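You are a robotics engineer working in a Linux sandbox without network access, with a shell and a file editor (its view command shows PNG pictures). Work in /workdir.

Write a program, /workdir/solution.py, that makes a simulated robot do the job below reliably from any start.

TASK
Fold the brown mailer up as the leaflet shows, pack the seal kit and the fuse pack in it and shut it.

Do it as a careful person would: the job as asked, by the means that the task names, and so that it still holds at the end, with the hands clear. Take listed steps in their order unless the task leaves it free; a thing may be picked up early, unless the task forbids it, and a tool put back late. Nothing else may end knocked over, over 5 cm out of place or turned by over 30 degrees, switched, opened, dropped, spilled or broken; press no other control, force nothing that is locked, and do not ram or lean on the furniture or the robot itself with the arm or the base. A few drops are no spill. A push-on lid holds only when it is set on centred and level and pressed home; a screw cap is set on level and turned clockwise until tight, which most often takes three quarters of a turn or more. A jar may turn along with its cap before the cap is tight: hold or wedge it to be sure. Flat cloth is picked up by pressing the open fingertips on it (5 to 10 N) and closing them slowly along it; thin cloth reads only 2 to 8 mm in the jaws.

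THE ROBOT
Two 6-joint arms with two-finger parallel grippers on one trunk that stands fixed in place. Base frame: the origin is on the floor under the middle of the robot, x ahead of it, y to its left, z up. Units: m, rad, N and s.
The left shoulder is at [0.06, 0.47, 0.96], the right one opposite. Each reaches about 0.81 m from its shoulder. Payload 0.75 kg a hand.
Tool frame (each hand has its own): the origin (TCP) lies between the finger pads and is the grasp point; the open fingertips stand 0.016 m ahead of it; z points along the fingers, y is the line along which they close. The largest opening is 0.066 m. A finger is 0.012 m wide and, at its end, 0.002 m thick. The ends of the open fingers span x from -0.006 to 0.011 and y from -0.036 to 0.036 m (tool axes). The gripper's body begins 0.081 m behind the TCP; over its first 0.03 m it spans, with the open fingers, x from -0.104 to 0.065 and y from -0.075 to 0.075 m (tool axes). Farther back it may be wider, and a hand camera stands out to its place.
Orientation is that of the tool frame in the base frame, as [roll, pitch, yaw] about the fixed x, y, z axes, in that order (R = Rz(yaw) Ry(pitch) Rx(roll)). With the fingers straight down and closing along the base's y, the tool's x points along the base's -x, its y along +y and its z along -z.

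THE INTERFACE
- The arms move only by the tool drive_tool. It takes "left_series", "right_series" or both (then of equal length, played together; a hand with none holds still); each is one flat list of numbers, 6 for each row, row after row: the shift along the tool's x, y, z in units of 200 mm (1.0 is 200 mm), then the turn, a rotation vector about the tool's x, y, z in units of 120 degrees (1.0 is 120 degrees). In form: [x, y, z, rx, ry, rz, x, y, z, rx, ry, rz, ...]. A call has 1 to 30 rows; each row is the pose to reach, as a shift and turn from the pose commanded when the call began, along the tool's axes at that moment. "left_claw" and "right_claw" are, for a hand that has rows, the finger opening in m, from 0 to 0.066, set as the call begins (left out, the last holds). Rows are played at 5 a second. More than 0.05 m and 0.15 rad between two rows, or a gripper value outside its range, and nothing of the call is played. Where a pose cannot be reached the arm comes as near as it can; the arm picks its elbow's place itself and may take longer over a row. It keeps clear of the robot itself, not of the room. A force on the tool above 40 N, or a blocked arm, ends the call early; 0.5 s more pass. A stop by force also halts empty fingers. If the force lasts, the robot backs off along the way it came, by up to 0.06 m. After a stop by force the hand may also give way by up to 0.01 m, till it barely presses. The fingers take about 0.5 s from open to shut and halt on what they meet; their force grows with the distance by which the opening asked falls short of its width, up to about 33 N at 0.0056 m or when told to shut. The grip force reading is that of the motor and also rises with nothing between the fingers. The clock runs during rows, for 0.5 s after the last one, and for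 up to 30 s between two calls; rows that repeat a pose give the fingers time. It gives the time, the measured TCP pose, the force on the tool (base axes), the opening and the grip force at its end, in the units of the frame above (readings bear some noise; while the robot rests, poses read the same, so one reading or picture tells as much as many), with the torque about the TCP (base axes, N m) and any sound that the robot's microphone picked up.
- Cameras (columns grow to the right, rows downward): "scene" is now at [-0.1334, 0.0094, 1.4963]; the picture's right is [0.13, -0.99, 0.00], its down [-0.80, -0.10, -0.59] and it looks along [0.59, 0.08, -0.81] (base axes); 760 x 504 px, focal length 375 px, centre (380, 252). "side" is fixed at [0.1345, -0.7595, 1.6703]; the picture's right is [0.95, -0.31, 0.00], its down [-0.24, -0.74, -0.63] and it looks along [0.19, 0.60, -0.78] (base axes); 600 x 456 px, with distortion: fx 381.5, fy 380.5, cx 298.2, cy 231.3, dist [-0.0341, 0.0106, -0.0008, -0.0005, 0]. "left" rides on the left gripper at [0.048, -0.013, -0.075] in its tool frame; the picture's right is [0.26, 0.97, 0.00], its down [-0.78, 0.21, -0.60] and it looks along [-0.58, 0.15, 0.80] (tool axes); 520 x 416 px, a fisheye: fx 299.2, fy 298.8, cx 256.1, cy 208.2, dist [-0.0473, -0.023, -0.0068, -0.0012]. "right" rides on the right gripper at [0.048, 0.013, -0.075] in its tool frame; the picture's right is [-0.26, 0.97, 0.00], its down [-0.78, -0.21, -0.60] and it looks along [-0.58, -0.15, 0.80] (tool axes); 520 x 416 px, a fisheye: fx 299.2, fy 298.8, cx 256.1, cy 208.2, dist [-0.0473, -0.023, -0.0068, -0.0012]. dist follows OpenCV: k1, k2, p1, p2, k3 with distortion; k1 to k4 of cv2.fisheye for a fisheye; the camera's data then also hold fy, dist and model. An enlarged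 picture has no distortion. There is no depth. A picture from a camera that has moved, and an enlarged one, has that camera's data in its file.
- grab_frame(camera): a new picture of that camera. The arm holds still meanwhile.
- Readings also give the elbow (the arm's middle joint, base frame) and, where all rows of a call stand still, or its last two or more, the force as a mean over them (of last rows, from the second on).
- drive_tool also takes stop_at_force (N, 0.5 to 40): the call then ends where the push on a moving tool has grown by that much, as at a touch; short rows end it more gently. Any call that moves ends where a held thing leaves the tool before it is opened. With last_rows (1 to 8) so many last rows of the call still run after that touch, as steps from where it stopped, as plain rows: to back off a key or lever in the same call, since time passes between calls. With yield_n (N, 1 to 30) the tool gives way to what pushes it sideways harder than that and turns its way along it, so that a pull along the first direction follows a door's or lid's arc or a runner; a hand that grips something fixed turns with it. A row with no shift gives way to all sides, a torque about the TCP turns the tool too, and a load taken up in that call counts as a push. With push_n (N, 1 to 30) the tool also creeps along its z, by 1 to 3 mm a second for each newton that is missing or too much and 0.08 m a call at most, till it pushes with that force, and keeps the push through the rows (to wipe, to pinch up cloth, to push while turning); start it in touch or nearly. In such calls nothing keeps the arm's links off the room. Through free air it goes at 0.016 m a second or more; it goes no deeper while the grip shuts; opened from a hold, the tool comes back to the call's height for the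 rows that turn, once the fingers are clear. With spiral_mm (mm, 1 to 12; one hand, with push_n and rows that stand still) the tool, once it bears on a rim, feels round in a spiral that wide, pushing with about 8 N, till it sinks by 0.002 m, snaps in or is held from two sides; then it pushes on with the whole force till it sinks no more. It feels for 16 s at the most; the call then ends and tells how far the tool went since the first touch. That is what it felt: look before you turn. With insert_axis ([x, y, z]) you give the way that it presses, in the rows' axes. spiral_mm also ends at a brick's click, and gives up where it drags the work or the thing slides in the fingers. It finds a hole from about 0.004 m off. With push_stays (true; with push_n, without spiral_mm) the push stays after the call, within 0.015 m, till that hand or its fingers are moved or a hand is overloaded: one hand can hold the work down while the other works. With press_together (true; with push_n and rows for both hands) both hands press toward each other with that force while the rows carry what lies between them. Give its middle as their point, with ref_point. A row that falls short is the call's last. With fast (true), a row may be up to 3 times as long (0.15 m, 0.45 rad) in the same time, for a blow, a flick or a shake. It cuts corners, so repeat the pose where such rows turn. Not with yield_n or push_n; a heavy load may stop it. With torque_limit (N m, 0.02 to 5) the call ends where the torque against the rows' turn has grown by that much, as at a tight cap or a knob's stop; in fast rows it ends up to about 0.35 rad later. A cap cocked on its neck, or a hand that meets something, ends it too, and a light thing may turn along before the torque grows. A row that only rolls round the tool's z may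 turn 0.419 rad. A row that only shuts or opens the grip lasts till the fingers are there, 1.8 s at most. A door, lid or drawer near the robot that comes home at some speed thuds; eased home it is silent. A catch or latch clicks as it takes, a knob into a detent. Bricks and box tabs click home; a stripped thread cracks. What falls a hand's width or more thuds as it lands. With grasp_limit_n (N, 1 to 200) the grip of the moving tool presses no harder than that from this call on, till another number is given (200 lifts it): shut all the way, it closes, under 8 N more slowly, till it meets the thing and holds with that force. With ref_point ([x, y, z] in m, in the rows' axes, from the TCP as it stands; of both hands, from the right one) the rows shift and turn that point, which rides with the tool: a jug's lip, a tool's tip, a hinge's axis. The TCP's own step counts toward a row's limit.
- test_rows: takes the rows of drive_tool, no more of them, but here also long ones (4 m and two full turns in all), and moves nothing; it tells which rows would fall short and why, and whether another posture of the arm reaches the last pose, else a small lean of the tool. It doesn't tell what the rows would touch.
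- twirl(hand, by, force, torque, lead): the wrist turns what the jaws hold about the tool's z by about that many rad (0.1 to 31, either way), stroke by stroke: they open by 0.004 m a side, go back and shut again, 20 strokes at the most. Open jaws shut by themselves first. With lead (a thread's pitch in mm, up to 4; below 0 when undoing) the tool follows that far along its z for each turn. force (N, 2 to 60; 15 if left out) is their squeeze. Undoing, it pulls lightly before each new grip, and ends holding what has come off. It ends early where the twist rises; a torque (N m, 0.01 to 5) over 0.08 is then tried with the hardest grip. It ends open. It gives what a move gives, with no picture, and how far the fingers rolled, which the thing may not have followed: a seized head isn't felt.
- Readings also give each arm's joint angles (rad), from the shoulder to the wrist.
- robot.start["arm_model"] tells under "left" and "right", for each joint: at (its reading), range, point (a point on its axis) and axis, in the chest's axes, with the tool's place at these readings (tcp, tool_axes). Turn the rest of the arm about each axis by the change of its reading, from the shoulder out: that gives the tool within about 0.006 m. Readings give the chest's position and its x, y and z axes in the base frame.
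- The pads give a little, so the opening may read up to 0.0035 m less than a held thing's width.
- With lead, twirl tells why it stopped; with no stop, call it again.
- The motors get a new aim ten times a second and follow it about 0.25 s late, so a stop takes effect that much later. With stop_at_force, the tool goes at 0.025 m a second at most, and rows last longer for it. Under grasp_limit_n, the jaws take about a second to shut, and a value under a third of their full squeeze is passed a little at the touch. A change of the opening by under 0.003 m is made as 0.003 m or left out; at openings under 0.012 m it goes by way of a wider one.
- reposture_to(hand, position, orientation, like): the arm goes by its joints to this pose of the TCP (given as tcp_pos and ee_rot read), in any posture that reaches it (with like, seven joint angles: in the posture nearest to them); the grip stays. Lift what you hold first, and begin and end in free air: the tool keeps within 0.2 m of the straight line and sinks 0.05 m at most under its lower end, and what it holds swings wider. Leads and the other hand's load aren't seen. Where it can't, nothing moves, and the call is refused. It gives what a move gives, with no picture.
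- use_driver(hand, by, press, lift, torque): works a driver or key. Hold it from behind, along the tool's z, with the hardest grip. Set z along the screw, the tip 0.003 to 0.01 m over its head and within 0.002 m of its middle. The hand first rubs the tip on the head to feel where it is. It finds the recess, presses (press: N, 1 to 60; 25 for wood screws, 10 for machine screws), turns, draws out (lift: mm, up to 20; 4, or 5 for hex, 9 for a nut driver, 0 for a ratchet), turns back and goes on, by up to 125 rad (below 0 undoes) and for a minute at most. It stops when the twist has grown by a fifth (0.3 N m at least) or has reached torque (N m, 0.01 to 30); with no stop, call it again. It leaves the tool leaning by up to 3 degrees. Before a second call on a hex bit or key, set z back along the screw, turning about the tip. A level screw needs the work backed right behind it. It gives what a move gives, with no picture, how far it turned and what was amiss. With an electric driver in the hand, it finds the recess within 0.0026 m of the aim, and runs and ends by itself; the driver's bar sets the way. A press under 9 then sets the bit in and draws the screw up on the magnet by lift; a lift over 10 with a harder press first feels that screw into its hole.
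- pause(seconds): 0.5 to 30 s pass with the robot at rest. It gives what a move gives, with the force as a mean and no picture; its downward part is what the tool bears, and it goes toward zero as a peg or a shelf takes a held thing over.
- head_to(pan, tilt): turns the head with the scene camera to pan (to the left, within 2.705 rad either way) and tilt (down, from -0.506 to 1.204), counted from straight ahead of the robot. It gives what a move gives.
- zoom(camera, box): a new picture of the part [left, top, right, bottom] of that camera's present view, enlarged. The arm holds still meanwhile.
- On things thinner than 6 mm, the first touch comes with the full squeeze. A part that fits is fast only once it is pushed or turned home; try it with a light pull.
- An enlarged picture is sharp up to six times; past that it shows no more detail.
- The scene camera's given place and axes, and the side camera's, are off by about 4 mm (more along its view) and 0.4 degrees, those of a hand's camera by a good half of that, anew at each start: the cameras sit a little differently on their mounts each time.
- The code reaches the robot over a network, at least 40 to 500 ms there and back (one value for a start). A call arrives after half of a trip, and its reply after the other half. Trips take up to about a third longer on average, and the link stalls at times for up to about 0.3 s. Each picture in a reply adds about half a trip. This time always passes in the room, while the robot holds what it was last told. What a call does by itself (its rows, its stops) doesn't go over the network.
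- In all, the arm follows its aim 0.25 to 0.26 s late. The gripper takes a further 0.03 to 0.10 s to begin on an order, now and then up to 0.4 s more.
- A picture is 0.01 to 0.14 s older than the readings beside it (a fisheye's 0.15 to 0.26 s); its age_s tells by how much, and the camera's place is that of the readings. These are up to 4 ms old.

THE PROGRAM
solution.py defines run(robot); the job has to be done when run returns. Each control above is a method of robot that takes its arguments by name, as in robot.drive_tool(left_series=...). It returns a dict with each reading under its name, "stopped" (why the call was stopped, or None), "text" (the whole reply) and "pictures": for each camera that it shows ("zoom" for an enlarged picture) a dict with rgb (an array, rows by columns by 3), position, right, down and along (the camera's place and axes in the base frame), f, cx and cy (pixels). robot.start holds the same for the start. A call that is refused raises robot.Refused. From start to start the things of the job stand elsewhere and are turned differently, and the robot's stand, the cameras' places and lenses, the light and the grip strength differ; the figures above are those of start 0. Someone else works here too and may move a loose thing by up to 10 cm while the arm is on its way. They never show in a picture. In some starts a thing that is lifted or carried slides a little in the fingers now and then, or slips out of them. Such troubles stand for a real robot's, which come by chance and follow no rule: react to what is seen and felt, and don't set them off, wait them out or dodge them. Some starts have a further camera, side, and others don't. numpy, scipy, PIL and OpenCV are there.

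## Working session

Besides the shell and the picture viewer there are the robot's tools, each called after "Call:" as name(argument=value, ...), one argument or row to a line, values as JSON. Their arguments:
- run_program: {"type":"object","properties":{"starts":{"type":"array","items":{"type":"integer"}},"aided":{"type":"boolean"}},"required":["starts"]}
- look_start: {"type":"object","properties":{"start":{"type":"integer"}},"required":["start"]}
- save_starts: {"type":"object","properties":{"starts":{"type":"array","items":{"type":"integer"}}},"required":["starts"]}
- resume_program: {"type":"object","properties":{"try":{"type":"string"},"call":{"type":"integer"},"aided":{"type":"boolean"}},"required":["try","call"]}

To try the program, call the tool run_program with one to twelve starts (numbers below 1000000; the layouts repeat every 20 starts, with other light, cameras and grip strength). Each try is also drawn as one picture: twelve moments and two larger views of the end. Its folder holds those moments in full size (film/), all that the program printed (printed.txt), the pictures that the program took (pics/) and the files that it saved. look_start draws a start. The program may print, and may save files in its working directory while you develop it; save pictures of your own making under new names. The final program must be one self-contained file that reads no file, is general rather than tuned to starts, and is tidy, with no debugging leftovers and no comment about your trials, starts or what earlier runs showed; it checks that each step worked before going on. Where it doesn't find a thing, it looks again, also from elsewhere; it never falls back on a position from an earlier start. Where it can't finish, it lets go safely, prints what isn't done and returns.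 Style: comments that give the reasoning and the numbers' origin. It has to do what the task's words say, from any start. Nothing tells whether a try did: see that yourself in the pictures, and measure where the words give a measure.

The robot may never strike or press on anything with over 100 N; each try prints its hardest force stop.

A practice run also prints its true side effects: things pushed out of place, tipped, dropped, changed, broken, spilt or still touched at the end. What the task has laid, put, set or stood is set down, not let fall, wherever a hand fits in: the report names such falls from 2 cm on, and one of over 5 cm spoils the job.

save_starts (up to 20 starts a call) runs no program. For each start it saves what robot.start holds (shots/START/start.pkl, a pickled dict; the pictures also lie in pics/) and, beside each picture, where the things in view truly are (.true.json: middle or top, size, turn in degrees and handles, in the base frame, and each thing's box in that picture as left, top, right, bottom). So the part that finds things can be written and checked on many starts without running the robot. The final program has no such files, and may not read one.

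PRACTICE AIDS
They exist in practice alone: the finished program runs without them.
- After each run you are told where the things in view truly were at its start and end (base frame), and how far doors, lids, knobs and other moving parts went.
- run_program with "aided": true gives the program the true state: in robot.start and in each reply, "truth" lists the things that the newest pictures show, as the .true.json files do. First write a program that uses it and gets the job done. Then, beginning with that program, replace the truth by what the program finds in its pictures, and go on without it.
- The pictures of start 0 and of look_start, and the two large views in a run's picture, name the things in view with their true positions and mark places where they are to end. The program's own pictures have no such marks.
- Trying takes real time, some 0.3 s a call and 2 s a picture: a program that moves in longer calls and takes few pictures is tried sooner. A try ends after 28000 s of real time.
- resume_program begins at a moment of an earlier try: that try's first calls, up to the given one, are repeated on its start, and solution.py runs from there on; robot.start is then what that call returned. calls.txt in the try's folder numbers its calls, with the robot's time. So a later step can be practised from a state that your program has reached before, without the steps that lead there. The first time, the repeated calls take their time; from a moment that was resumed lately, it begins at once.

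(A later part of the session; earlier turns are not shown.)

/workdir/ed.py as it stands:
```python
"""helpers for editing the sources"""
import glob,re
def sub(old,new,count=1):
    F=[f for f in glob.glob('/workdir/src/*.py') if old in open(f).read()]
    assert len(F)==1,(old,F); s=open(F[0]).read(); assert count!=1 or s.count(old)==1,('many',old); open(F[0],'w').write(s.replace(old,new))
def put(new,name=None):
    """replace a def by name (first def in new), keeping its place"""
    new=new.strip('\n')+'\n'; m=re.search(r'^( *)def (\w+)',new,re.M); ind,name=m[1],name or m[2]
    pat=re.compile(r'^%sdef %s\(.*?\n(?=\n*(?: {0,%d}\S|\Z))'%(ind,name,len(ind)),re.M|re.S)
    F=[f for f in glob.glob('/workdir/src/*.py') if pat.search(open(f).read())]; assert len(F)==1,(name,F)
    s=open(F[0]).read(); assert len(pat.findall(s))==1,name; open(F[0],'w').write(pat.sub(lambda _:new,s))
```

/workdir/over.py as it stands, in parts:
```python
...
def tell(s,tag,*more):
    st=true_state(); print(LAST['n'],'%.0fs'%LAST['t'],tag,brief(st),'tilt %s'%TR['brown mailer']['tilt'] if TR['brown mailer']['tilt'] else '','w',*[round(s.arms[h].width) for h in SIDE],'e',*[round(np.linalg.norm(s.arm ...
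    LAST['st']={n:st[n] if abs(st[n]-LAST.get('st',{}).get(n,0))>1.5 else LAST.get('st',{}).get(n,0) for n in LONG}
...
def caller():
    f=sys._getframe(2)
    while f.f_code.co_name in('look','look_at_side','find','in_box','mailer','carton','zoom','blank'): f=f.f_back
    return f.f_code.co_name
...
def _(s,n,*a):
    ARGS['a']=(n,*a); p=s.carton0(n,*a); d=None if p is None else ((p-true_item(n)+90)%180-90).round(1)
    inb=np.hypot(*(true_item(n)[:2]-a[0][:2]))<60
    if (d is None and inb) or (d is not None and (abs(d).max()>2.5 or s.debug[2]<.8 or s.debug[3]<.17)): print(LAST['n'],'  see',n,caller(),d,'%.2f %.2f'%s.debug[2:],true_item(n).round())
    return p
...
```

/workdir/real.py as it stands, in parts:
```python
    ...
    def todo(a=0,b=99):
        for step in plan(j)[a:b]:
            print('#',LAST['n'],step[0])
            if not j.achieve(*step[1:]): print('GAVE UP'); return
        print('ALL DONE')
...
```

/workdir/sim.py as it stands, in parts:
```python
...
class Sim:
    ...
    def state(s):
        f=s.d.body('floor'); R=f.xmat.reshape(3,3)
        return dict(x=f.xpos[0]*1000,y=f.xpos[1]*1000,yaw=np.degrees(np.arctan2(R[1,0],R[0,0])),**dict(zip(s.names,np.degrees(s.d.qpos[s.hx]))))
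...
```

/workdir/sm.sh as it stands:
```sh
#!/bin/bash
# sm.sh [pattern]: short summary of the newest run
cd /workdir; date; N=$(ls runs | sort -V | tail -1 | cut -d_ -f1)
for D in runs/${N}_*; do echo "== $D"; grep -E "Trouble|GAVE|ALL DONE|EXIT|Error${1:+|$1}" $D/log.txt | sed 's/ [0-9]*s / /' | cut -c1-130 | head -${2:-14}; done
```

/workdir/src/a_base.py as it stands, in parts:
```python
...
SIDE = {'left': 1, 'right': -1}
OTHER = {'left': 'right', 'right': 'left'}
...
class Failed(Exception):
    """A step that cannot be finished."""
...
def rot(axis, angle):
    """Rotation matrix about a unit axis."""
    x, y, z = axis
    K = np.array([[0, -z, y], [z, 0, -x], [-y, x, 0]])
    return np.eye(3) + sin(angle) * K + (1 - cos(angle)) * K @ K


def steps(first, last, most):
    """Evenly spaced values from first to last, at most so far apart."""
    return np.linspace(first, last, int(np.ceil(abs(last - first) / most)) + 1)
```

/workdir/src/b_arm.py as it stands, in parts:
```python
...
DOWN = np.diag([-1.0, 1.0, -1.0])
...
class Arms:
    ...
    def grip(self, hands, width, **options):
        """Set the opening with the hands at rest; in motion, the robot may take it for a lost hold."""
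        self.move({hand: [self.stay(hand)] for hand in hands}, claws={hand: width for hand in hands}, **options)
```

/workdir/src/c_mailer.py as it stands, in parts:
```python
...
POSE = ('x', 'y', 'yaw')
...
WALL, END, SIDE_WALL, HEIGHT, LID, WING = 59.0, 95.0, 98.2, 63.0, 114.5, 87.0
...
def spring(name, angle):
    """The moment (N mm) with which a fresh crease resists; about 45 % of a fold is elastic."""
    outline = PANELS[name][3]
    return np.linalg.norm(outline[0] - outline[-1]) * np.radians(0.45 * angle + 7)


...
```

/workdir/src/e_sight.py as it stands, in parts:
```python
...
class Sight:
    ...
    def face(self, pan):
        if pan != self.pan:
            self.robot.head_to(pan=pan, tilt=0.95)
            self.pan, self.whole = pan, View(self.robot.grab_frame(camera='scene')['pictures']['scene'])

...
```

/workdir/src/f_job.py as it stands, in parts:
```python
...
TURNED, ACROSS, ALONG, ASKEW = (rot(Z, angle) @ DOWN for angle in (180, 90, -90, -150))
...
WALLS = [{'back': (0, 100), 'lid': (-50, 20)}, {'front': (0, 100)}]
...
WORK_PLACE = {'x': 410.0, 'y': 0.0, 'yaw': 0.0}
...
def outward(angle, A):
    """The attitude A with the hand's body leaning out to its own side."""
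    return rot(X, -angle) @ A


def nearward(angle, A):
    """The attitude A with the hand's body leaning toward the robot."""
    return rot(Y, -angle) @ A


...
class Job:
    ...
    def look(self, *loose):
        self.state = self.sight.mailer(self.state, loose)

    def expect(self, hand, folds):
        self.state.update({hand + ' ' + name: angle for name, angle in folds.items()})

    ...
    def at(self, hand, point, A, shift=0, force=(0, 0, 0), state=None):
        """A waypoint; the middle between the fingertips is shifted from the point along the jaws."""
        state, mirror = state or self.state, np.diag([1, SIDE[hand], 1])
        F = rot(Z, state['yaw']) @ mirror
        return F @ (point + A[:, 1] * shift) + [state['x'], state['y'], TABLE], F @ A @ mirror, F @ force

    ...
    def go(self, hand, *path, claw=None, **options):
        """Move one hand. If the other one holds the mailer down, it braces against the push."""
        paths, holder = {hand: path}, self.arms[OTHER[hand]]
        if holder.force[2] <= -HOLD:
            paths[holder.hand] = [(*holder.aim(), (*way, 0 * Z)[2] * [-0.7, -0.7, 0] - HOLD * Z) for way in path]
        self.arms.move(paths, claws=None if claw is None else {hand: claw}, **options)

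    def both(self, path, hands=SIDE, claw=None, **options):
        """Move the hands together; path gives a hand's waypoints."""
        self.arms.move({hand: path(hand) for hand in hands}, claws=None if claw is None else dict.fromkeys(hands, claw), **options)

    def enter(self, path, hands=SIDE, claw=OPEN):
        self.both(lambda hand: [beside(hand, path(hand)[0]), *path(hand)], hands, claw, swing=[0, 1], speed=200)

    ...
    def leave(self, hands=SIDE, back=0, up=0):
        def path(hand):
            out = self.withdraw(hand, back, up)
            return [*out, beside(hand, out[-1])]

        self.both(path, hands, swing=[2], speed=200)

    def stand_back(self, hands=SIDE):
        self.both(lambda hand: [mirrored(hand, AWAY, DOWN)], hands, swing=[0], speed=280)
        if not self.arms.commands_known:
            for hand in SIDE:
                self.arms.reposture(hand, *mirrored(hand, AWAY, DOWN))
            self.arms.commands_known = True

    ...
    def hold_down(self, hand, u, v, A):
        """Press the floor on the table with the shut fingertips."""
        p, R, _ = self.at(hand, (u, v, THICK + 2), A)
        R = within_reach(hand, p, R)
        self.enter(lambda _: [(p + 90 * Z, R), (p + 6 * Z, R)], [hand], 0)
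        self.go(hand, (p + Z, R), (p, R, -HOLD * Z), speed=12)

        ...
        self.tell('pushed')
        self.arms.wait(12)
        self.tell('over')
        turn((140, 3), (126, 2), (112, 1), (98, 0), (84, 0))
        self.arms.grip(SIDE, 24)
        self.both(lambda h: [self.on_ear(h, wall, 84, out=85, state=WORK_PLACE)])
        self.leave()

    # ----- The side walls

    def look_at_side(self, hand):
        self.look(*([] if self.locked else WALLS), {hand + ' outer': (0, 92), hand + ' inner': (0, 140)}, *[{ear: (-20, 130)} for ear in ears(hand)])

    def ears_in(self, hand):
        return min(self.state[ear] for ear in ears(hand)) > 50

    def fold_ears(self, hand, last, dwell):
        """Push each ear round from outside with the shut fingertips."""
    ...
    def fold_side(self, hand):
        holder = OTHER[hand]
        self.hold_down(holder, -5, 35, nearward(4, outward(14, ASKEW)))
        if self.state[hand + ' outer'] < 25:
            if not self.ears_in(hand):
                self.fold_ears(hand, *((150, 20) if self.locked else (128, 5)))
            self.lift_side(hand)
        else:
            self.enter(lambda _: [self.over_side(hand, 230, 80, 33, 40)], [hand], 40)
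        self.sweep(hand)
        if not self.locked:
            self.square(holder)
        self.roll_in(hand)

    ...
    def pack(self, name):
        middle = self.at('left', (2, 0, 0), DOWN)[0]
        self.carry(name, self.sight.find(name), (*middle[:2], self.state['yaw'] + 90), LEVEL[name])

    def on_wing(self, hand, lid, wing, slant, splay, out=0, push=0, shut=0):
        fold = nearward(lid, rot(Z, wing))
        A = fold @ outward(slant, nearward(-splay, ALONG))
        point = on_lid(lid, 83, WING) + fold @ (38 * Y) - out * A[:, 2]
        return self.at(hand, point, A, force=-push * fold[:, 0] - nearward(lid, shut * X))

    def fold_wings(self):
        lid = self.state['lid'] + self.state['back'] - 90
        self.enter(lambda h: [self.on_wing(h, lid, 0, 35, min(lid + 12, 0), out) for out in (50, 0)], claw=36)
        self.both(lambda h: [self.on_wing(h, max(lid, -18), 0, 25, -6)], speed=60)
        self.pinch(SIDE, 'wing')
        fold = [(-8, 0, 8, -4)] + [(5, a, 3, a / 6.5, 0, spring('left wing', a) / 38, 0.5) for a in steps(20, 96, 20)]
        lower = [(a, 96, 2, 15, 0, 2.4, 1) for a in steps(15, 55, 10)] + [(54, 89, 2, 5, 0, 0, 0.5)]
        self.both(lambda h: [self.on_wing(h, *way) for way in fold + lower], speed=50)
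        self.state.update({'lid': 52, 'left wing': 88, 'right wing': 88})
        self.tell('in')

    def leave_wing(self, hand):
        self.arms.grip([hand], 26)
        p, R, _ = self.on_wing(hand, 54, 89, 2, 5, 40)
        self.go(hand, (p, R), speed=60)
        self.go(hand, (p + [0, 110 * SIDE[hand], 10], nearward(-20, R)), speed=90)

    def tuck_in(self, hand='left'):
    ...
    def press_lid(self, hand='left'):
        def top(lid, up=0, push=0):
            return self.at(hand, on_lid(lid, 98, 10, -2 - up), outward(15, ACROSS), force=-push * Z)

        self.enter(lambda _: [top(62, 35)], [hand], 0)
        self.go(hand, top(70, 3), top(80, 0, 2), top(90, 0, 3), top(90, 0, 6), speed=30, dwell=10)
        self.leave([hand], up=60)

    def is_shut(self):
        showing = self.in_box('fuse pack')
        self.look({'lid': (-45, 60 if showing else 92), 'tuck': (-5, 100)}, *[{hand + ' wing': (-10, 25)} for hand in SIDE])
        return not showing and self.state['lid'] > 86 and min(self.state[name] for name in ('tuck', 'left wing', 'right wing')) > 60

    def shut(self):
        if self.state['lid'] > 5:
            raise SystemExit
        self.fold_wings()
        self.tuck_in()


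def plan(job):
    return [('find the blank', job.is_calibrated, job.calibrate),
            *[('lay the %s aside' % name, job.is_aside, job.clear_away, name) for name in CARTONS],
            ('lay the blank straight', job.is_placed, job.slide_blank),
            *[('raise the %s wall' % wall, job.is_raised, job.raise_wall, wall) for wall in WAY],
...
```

```bash
cd /workdir && cat > tmp/e.py <<'EOF'
from ed import *
put('''
    def is_at(self, place, slack=1):
        return all(abs(self.state[key] - place[key]) < slack * most for key, most in zip(POSE, (15, 15, 5)))
''')
sub('''    # ----- The side walls
''','''    def centre(self, place=WORK_PLACE):
        """If the mailer has strayed, fetch it back by its front wall."""
        hand, tilt = 'left' if self.state['y'] > 0 else 'right', rot(Y, self.state['front'] - 90)
        A = tilt @ nearward(5, outward(15, ALONG))

        def to(state, back=0):
            return self.at(hand, tilt @ [0, 30, 46] - WALL * X - back * A[:, 2], A, state=state)

        if not self.is_at(place, 2):
            self.enter(lambda _: [to(self.state, 60), to(self.state)], [hand], 30)
            self.pinch([hand], 'front wall')
            self.go(hand, to(place), speed=45)
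            self.state.update(place)
            self.arms.grip([hand], 30)
            self.leave([hand], back=60)
            self.look()

    # ----- The side walls
''')
sub('''        holder = OTHER[hand]
        self.hold_down(holder, -5''','''        holder = OTHER[hand]
        self.centre()
        self.hold_down(holder, -5''')
sub('''        middle = self.at('left', (2, 0, 0), DOWN)[0]
''','''        self.centre()
        middle = self.at('left', (2, 0, 0), DOWN)[0]
''')
put('''
    def fold_wings(self):
        lid, wing = self.state['lid'] + self.state['back'] - 90, {hand: self.state[hand + ' wing'] for hand in SIDE}
        slant = np.interp(lid, [-10, 5], [35, 4])
        self.enter(lambda h: [self.on_wing(h, lid, wing[h], slant, min(lid + 12, 0), out) for out in (50, 0)], claw=36)
        self.both(lambda h: [self.on_wing(h, max(lid, -18), wing[h], 0.7 * slant, -6)], speed=60)
        self.pinch(SIDE, 'wing')
        fold = [(5, a, 3, 0, 0, spring('left wing', a) / 38, 0.5) for a in steps(20, 96, 20) if a > min(wing.values())]
        lower = [(a, 96, 2, 0, 0, 2.4, 1) for a in steps(15, 55, 10)] + [(54, 89, 2, -9, 0, 0, 0.5)]
        self.both(lambda h: [self.on_wing(h, *way) for way in [(-8, wing[h], 8, -4)] + fold + lower], speed=50)
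        self.state.update({'lid': 52, 'left wing': 88, 'right wing': 88})
        self.tell('in')
''')
sub("outward(slant, nearward(-splay, ALONG))","outward(slant, nearward(-splay - wing / 6.5, ALONG))")
sub("self.on_wing(hand, 54, 89, 2, 5, 40)","self.on_wing(hand, 54, 89, 2, -9, 40)")
sub("[{hand + ' wing': (-10, 25)} for","[{hand + ' wing': (-10, 92 if showing else 25)} for")
put('''
    def shut(self):
        if self.state['tuck'] < 30:
            self.centre()
            self.fold_wings()
            self.tuck_in()
        elif self.state['lid'] > 65:
            self.press_lid()
        else:
            raise Failed('the tuck flap has not gone in')
''')
EOF
PYTHONPATH=. python tmp/e.py; grep -n "^#" runs/081_start6/log.txt; cat > tmp/t1.py <<'EOF'
def shove(x,y,yaw):
    j.stand_back(); j.sight.face(0.); j.look(); j.centre(dict(x=x,y=y,yaw=yaw)); j.tell('shoved'); j.state.update(WORK_PLACE)
shove(440,80,15); todo(6,7)
shove(340,-60,-20); todo(7,9)
shove(470,-60,10); todo(9,10)
shove(330,50,-15)
pin=j.pinch; K=[0]
def pinch(h,w):
    if w=='tuck flap' and not K[0]: K[0]=1; raise Failed('test')
    pin(h,w)
Job.pinch=lambda s,h,w:pinch(h,w)
todo(10)
EOF
ls runs/081_start6; cat runs/081_start6/calls.txt | sed -n '158,170p' | cut -c1-100
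```

```text
1:# 0 find the blank
3:# 52 lay the seal kit aside
6:# 69 lay the fuse pack aside
9:# 86 lay the blank straight
10:# 96 raise the back wall
22:# 127 raise the front wall
34:# 159 fold the left ears and side wall
54:# 213 fold the right ears and side wall
72:# 257 pack the seal kit
77:# 275 pack the fuse pack
82:# 293 shut the lid
calls.txt
film
film.png
log.pkl
log.txt
pics
printed.txt
shots.pkl
solution.py
158 334.8 s drive_tool
159 334.9 s zoom
160 340.1 s drive_tool
161 340.2 s zoom
162 350.9 s drive_tool
163 352.8 s drive_tool
164 355.8 s drive_tool
165 357.5 s drive_tool
166 362.6 s drive_tool
167 364.8 s drive_tool
168 366.9 s drive_tool
169 372.0 s drive_tool
170 374.3 s drive_tool
```

```bash
cd /workdir && python real.py stay=081_start6:160 tmp/t1.py
```

```text
(no output)
```

Call:
resume_program(
  try="081_start6",
  call=160,
  aided=true,
)

```text
start 6: the program ran to its end; ended at 999 s after 254 calls; force stops 0; side effects: none; picture: runs/082_start6/film.png
truly, at the start (base frame, m): brown mailer middle [0.343, -0.005, 0.741], turned -83.0 degrees; seal kit middle [0.539, 0.279, 0.749], turned 55.0 degrees; brown mailer inside top [0.347, -0.004, 0.743], turned -83.0 degrees; fuse pack middle [0.5, -0.23, 0.749], turned -88.0 degrees; brown mailer left outer wall middle [0.327, 0.124, 0.741], turned to -0.0 degrees (shut 90.0, open 0.0); brown mailer left wall top middle [0.323, 0.159, 0.741], turned to 0.0 degrees (shut 90.0, open 0.0); brown mailer left inner wall middle [0.318, 0.193, 0.741], turned to 0.0 degrees (shut 90.0, open 0.0); brown mailer left back ear middle [0.416, 0.126, 0.741], turned to 0.0 degrees (shut 90.0, open 0.0); brown mailer left front ear middle [0.239, 0.104, 0.741], turned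 to -0.0 degrees (shut 90.0, open 0.0); brown mailer back wall middle [0.433, 0.006, 0.741], turned to -0.0 degrees (shut 90.0, open 0.0); brown mailer front wall middle [0.253, -0.016, 0.741], turned to 0.0 degrees (shut 90.0, open 0.0); brown mailer left lid wing middle [0.508, 0.127, 0.741], turned to 0.0 degrees (shut 90.0, open 0.0); brown mailer lid middle [0.521, 0.017, 0.741], turned to -0.0 degrees (shut 90.0, open 0.0); brown mailer right outer wall middle [0.359, -0.134, 0.741], turned to -0.0 degrees (shut 90.0, open 0.0); brown mailer right back ear middle [0.446, -0.114, 0.741], turned to 0.0 degrees (shut 90.0, open 0.0); brown mailer right front ear middle [0.269, -0.136, 0.741], turned to -0.0 degrees (shut 90.0, open 0.0)
truly, at the end (base frame, m): brown mailer middle [0.403, 0.006, 0.741], turned -84.0 degrees; seal kit middle [0.4, 0.008, 0.752], turned 96.0 degrees; brown mailer inside top [0.407, 0.006, 0.743], turned -84.0 degrees; fuse pack middle [0.398, 0.003, 0.771], turned -84.0 degrees
truly, parts that move: brown mailer left outer wall turns from 90 (shut) to 0 (open) degrees: -0 at the start, -0 to 98.9 on the way, 89.6 at the end; brown mailer left wall top turns from 90 (shut) to 0 (open) degrees: 0 at the start, 0 to 99.5 on the way, 80.8 at the end; brown mailer left inner wall turns from 90 (shut) to 0 (open) degrees: 0 at the start, -0.1 to 111.3 on the way, 98.5 at the end; brown mailer left back ear turns from 90 (shut) to 0 (open) degrees: 0 at the start, -29.2 to 124.6 on the way, 89.5 at the end; brown mailer left front ear turns from 90 (shut) to 0 (open) degrees: -0 at the start, -24 to 140.2 on the way, 89.5 at the end; brown mailer back wall turns from 90 (shut) to 0 (open) degrees: -0 at the start, -0 to 117.1 on the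 way, 91.2 at the end; brown mailer front wall turns from 90 (shut) to 0 (open) degrees: 0 at the start, 0 to 147.5 on the way, 89.2 at the end; brown mailer left lid wing turns from 90 (shut) to 0 (open) degrees: 0 at the start, 0 to 93 on the way, 89 at the end
```

```bash
cd /workdir && ./sm.sh "see |shoved|centre|^#|is_shut| in |FAILED|end" 50
```

```text
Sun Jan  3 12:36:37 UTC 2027
== runs/082_start6
170 centre 441 82 15.5 | front=78 back=77  w 24 30 e 3 2 q0.86
170 shoved 441 82 15.5 |   w 24 30 e 3 2
# 170 fold the left ears and side wall
179 centre 411 6 1.2 | front=74  w 30 30 e 3 3 q0.84
ALL DONE
239 centre 340 -59 -19.5 |   w 65 30 e 3 5 q0.95
239 shoved 340 -59 -19.5 |   w 65 30 e 3 5
# 239 fold the right ears and side wall
248 centre 410 1 0.9 |   w 65 30 e 3 3 q0.97
# 290 pack the seal kit
ALL DONE
316 centre 469 -54 10.3 |   w 30 66 e 3 2 q0.97
316 shoved 469 -54 10.3 |   w 30 66 e 3 2
# 316 pack the fuse pack
326 centre 411 2 0.0 |   w 30 30 e 3 4 q0.95
ALL DONE
349 centre 328 52 -14.5 |   w 30 30 e 3 4 q0.97
349 shoved 328 52 -14.5 |   w 30 30 e 3 4
# 349 shut the lid
353 is_shut 328 52 -14.5 |   w 30 30 e 3 3 q0.96
359 centre 408 4 -0.9 |   w 30 30 e 4 3 q0.97
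364 in 411 3 -1.2 | lid=-12 lw=89 rw=88  w 2 3 e 2 2
Trouble: test
383 is_shut 404 6 3.8 | lid=27 lw=85 rw=84  w 62 24 e 3 2 q0.79 [ 2.8 -0.3 -0.1] tuck~19(-0)
387 in 404 6 2.9 | lid=24 lw=89 rw=88  w 2 3 e 2 2
413   see fuse pack is_shut None 0.00 0.00 [400.   1. -84.]
414 is_shut 403 6 6.4 |   w 0 0 e 3 2 q0.92 lid~96(91) lw~81(89)
ALL DONE
414 end 403 6 6.4 | front=89 back=91 lid=91 tuck=88 lfe=90 lbe=90 lw=89 lo=90 lt=81 li=98 rfe=90 rbe=90 rw=89 ro=90 rt=81 ri=99  w
```

```bash
cd /workdir && cat > tmp/e.py <<'EOF'
from ed import *
sub('''            self.leave([hand], back=60)
            self.look()
''','''            self.leave([hand], back=60)
            self.look_at_box()
''')
sub('''    def expect(self''','''    def look_at_box(self, *loose):
        self.look(*([] if self.locked else WALLS), *loose)

    def expect(self''')
sub("self.look(*([] if self.locked else WALLS), {hand","self.look_at_box({hand")
sub("self.state['tuck'] < 30","self.state['tuck'] < 40")
EOF
PYTHONPATH=. python tmp/e.py; sed -i "s/'look_at_side','find'/'look_at_side','look_at_box','look_at_wall','find'/; s/if (d is None and inb)/if (d is None and inb and caller()!='is_shut')/" over.py; python real.py "todo()"
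```

```text
(no output)
```

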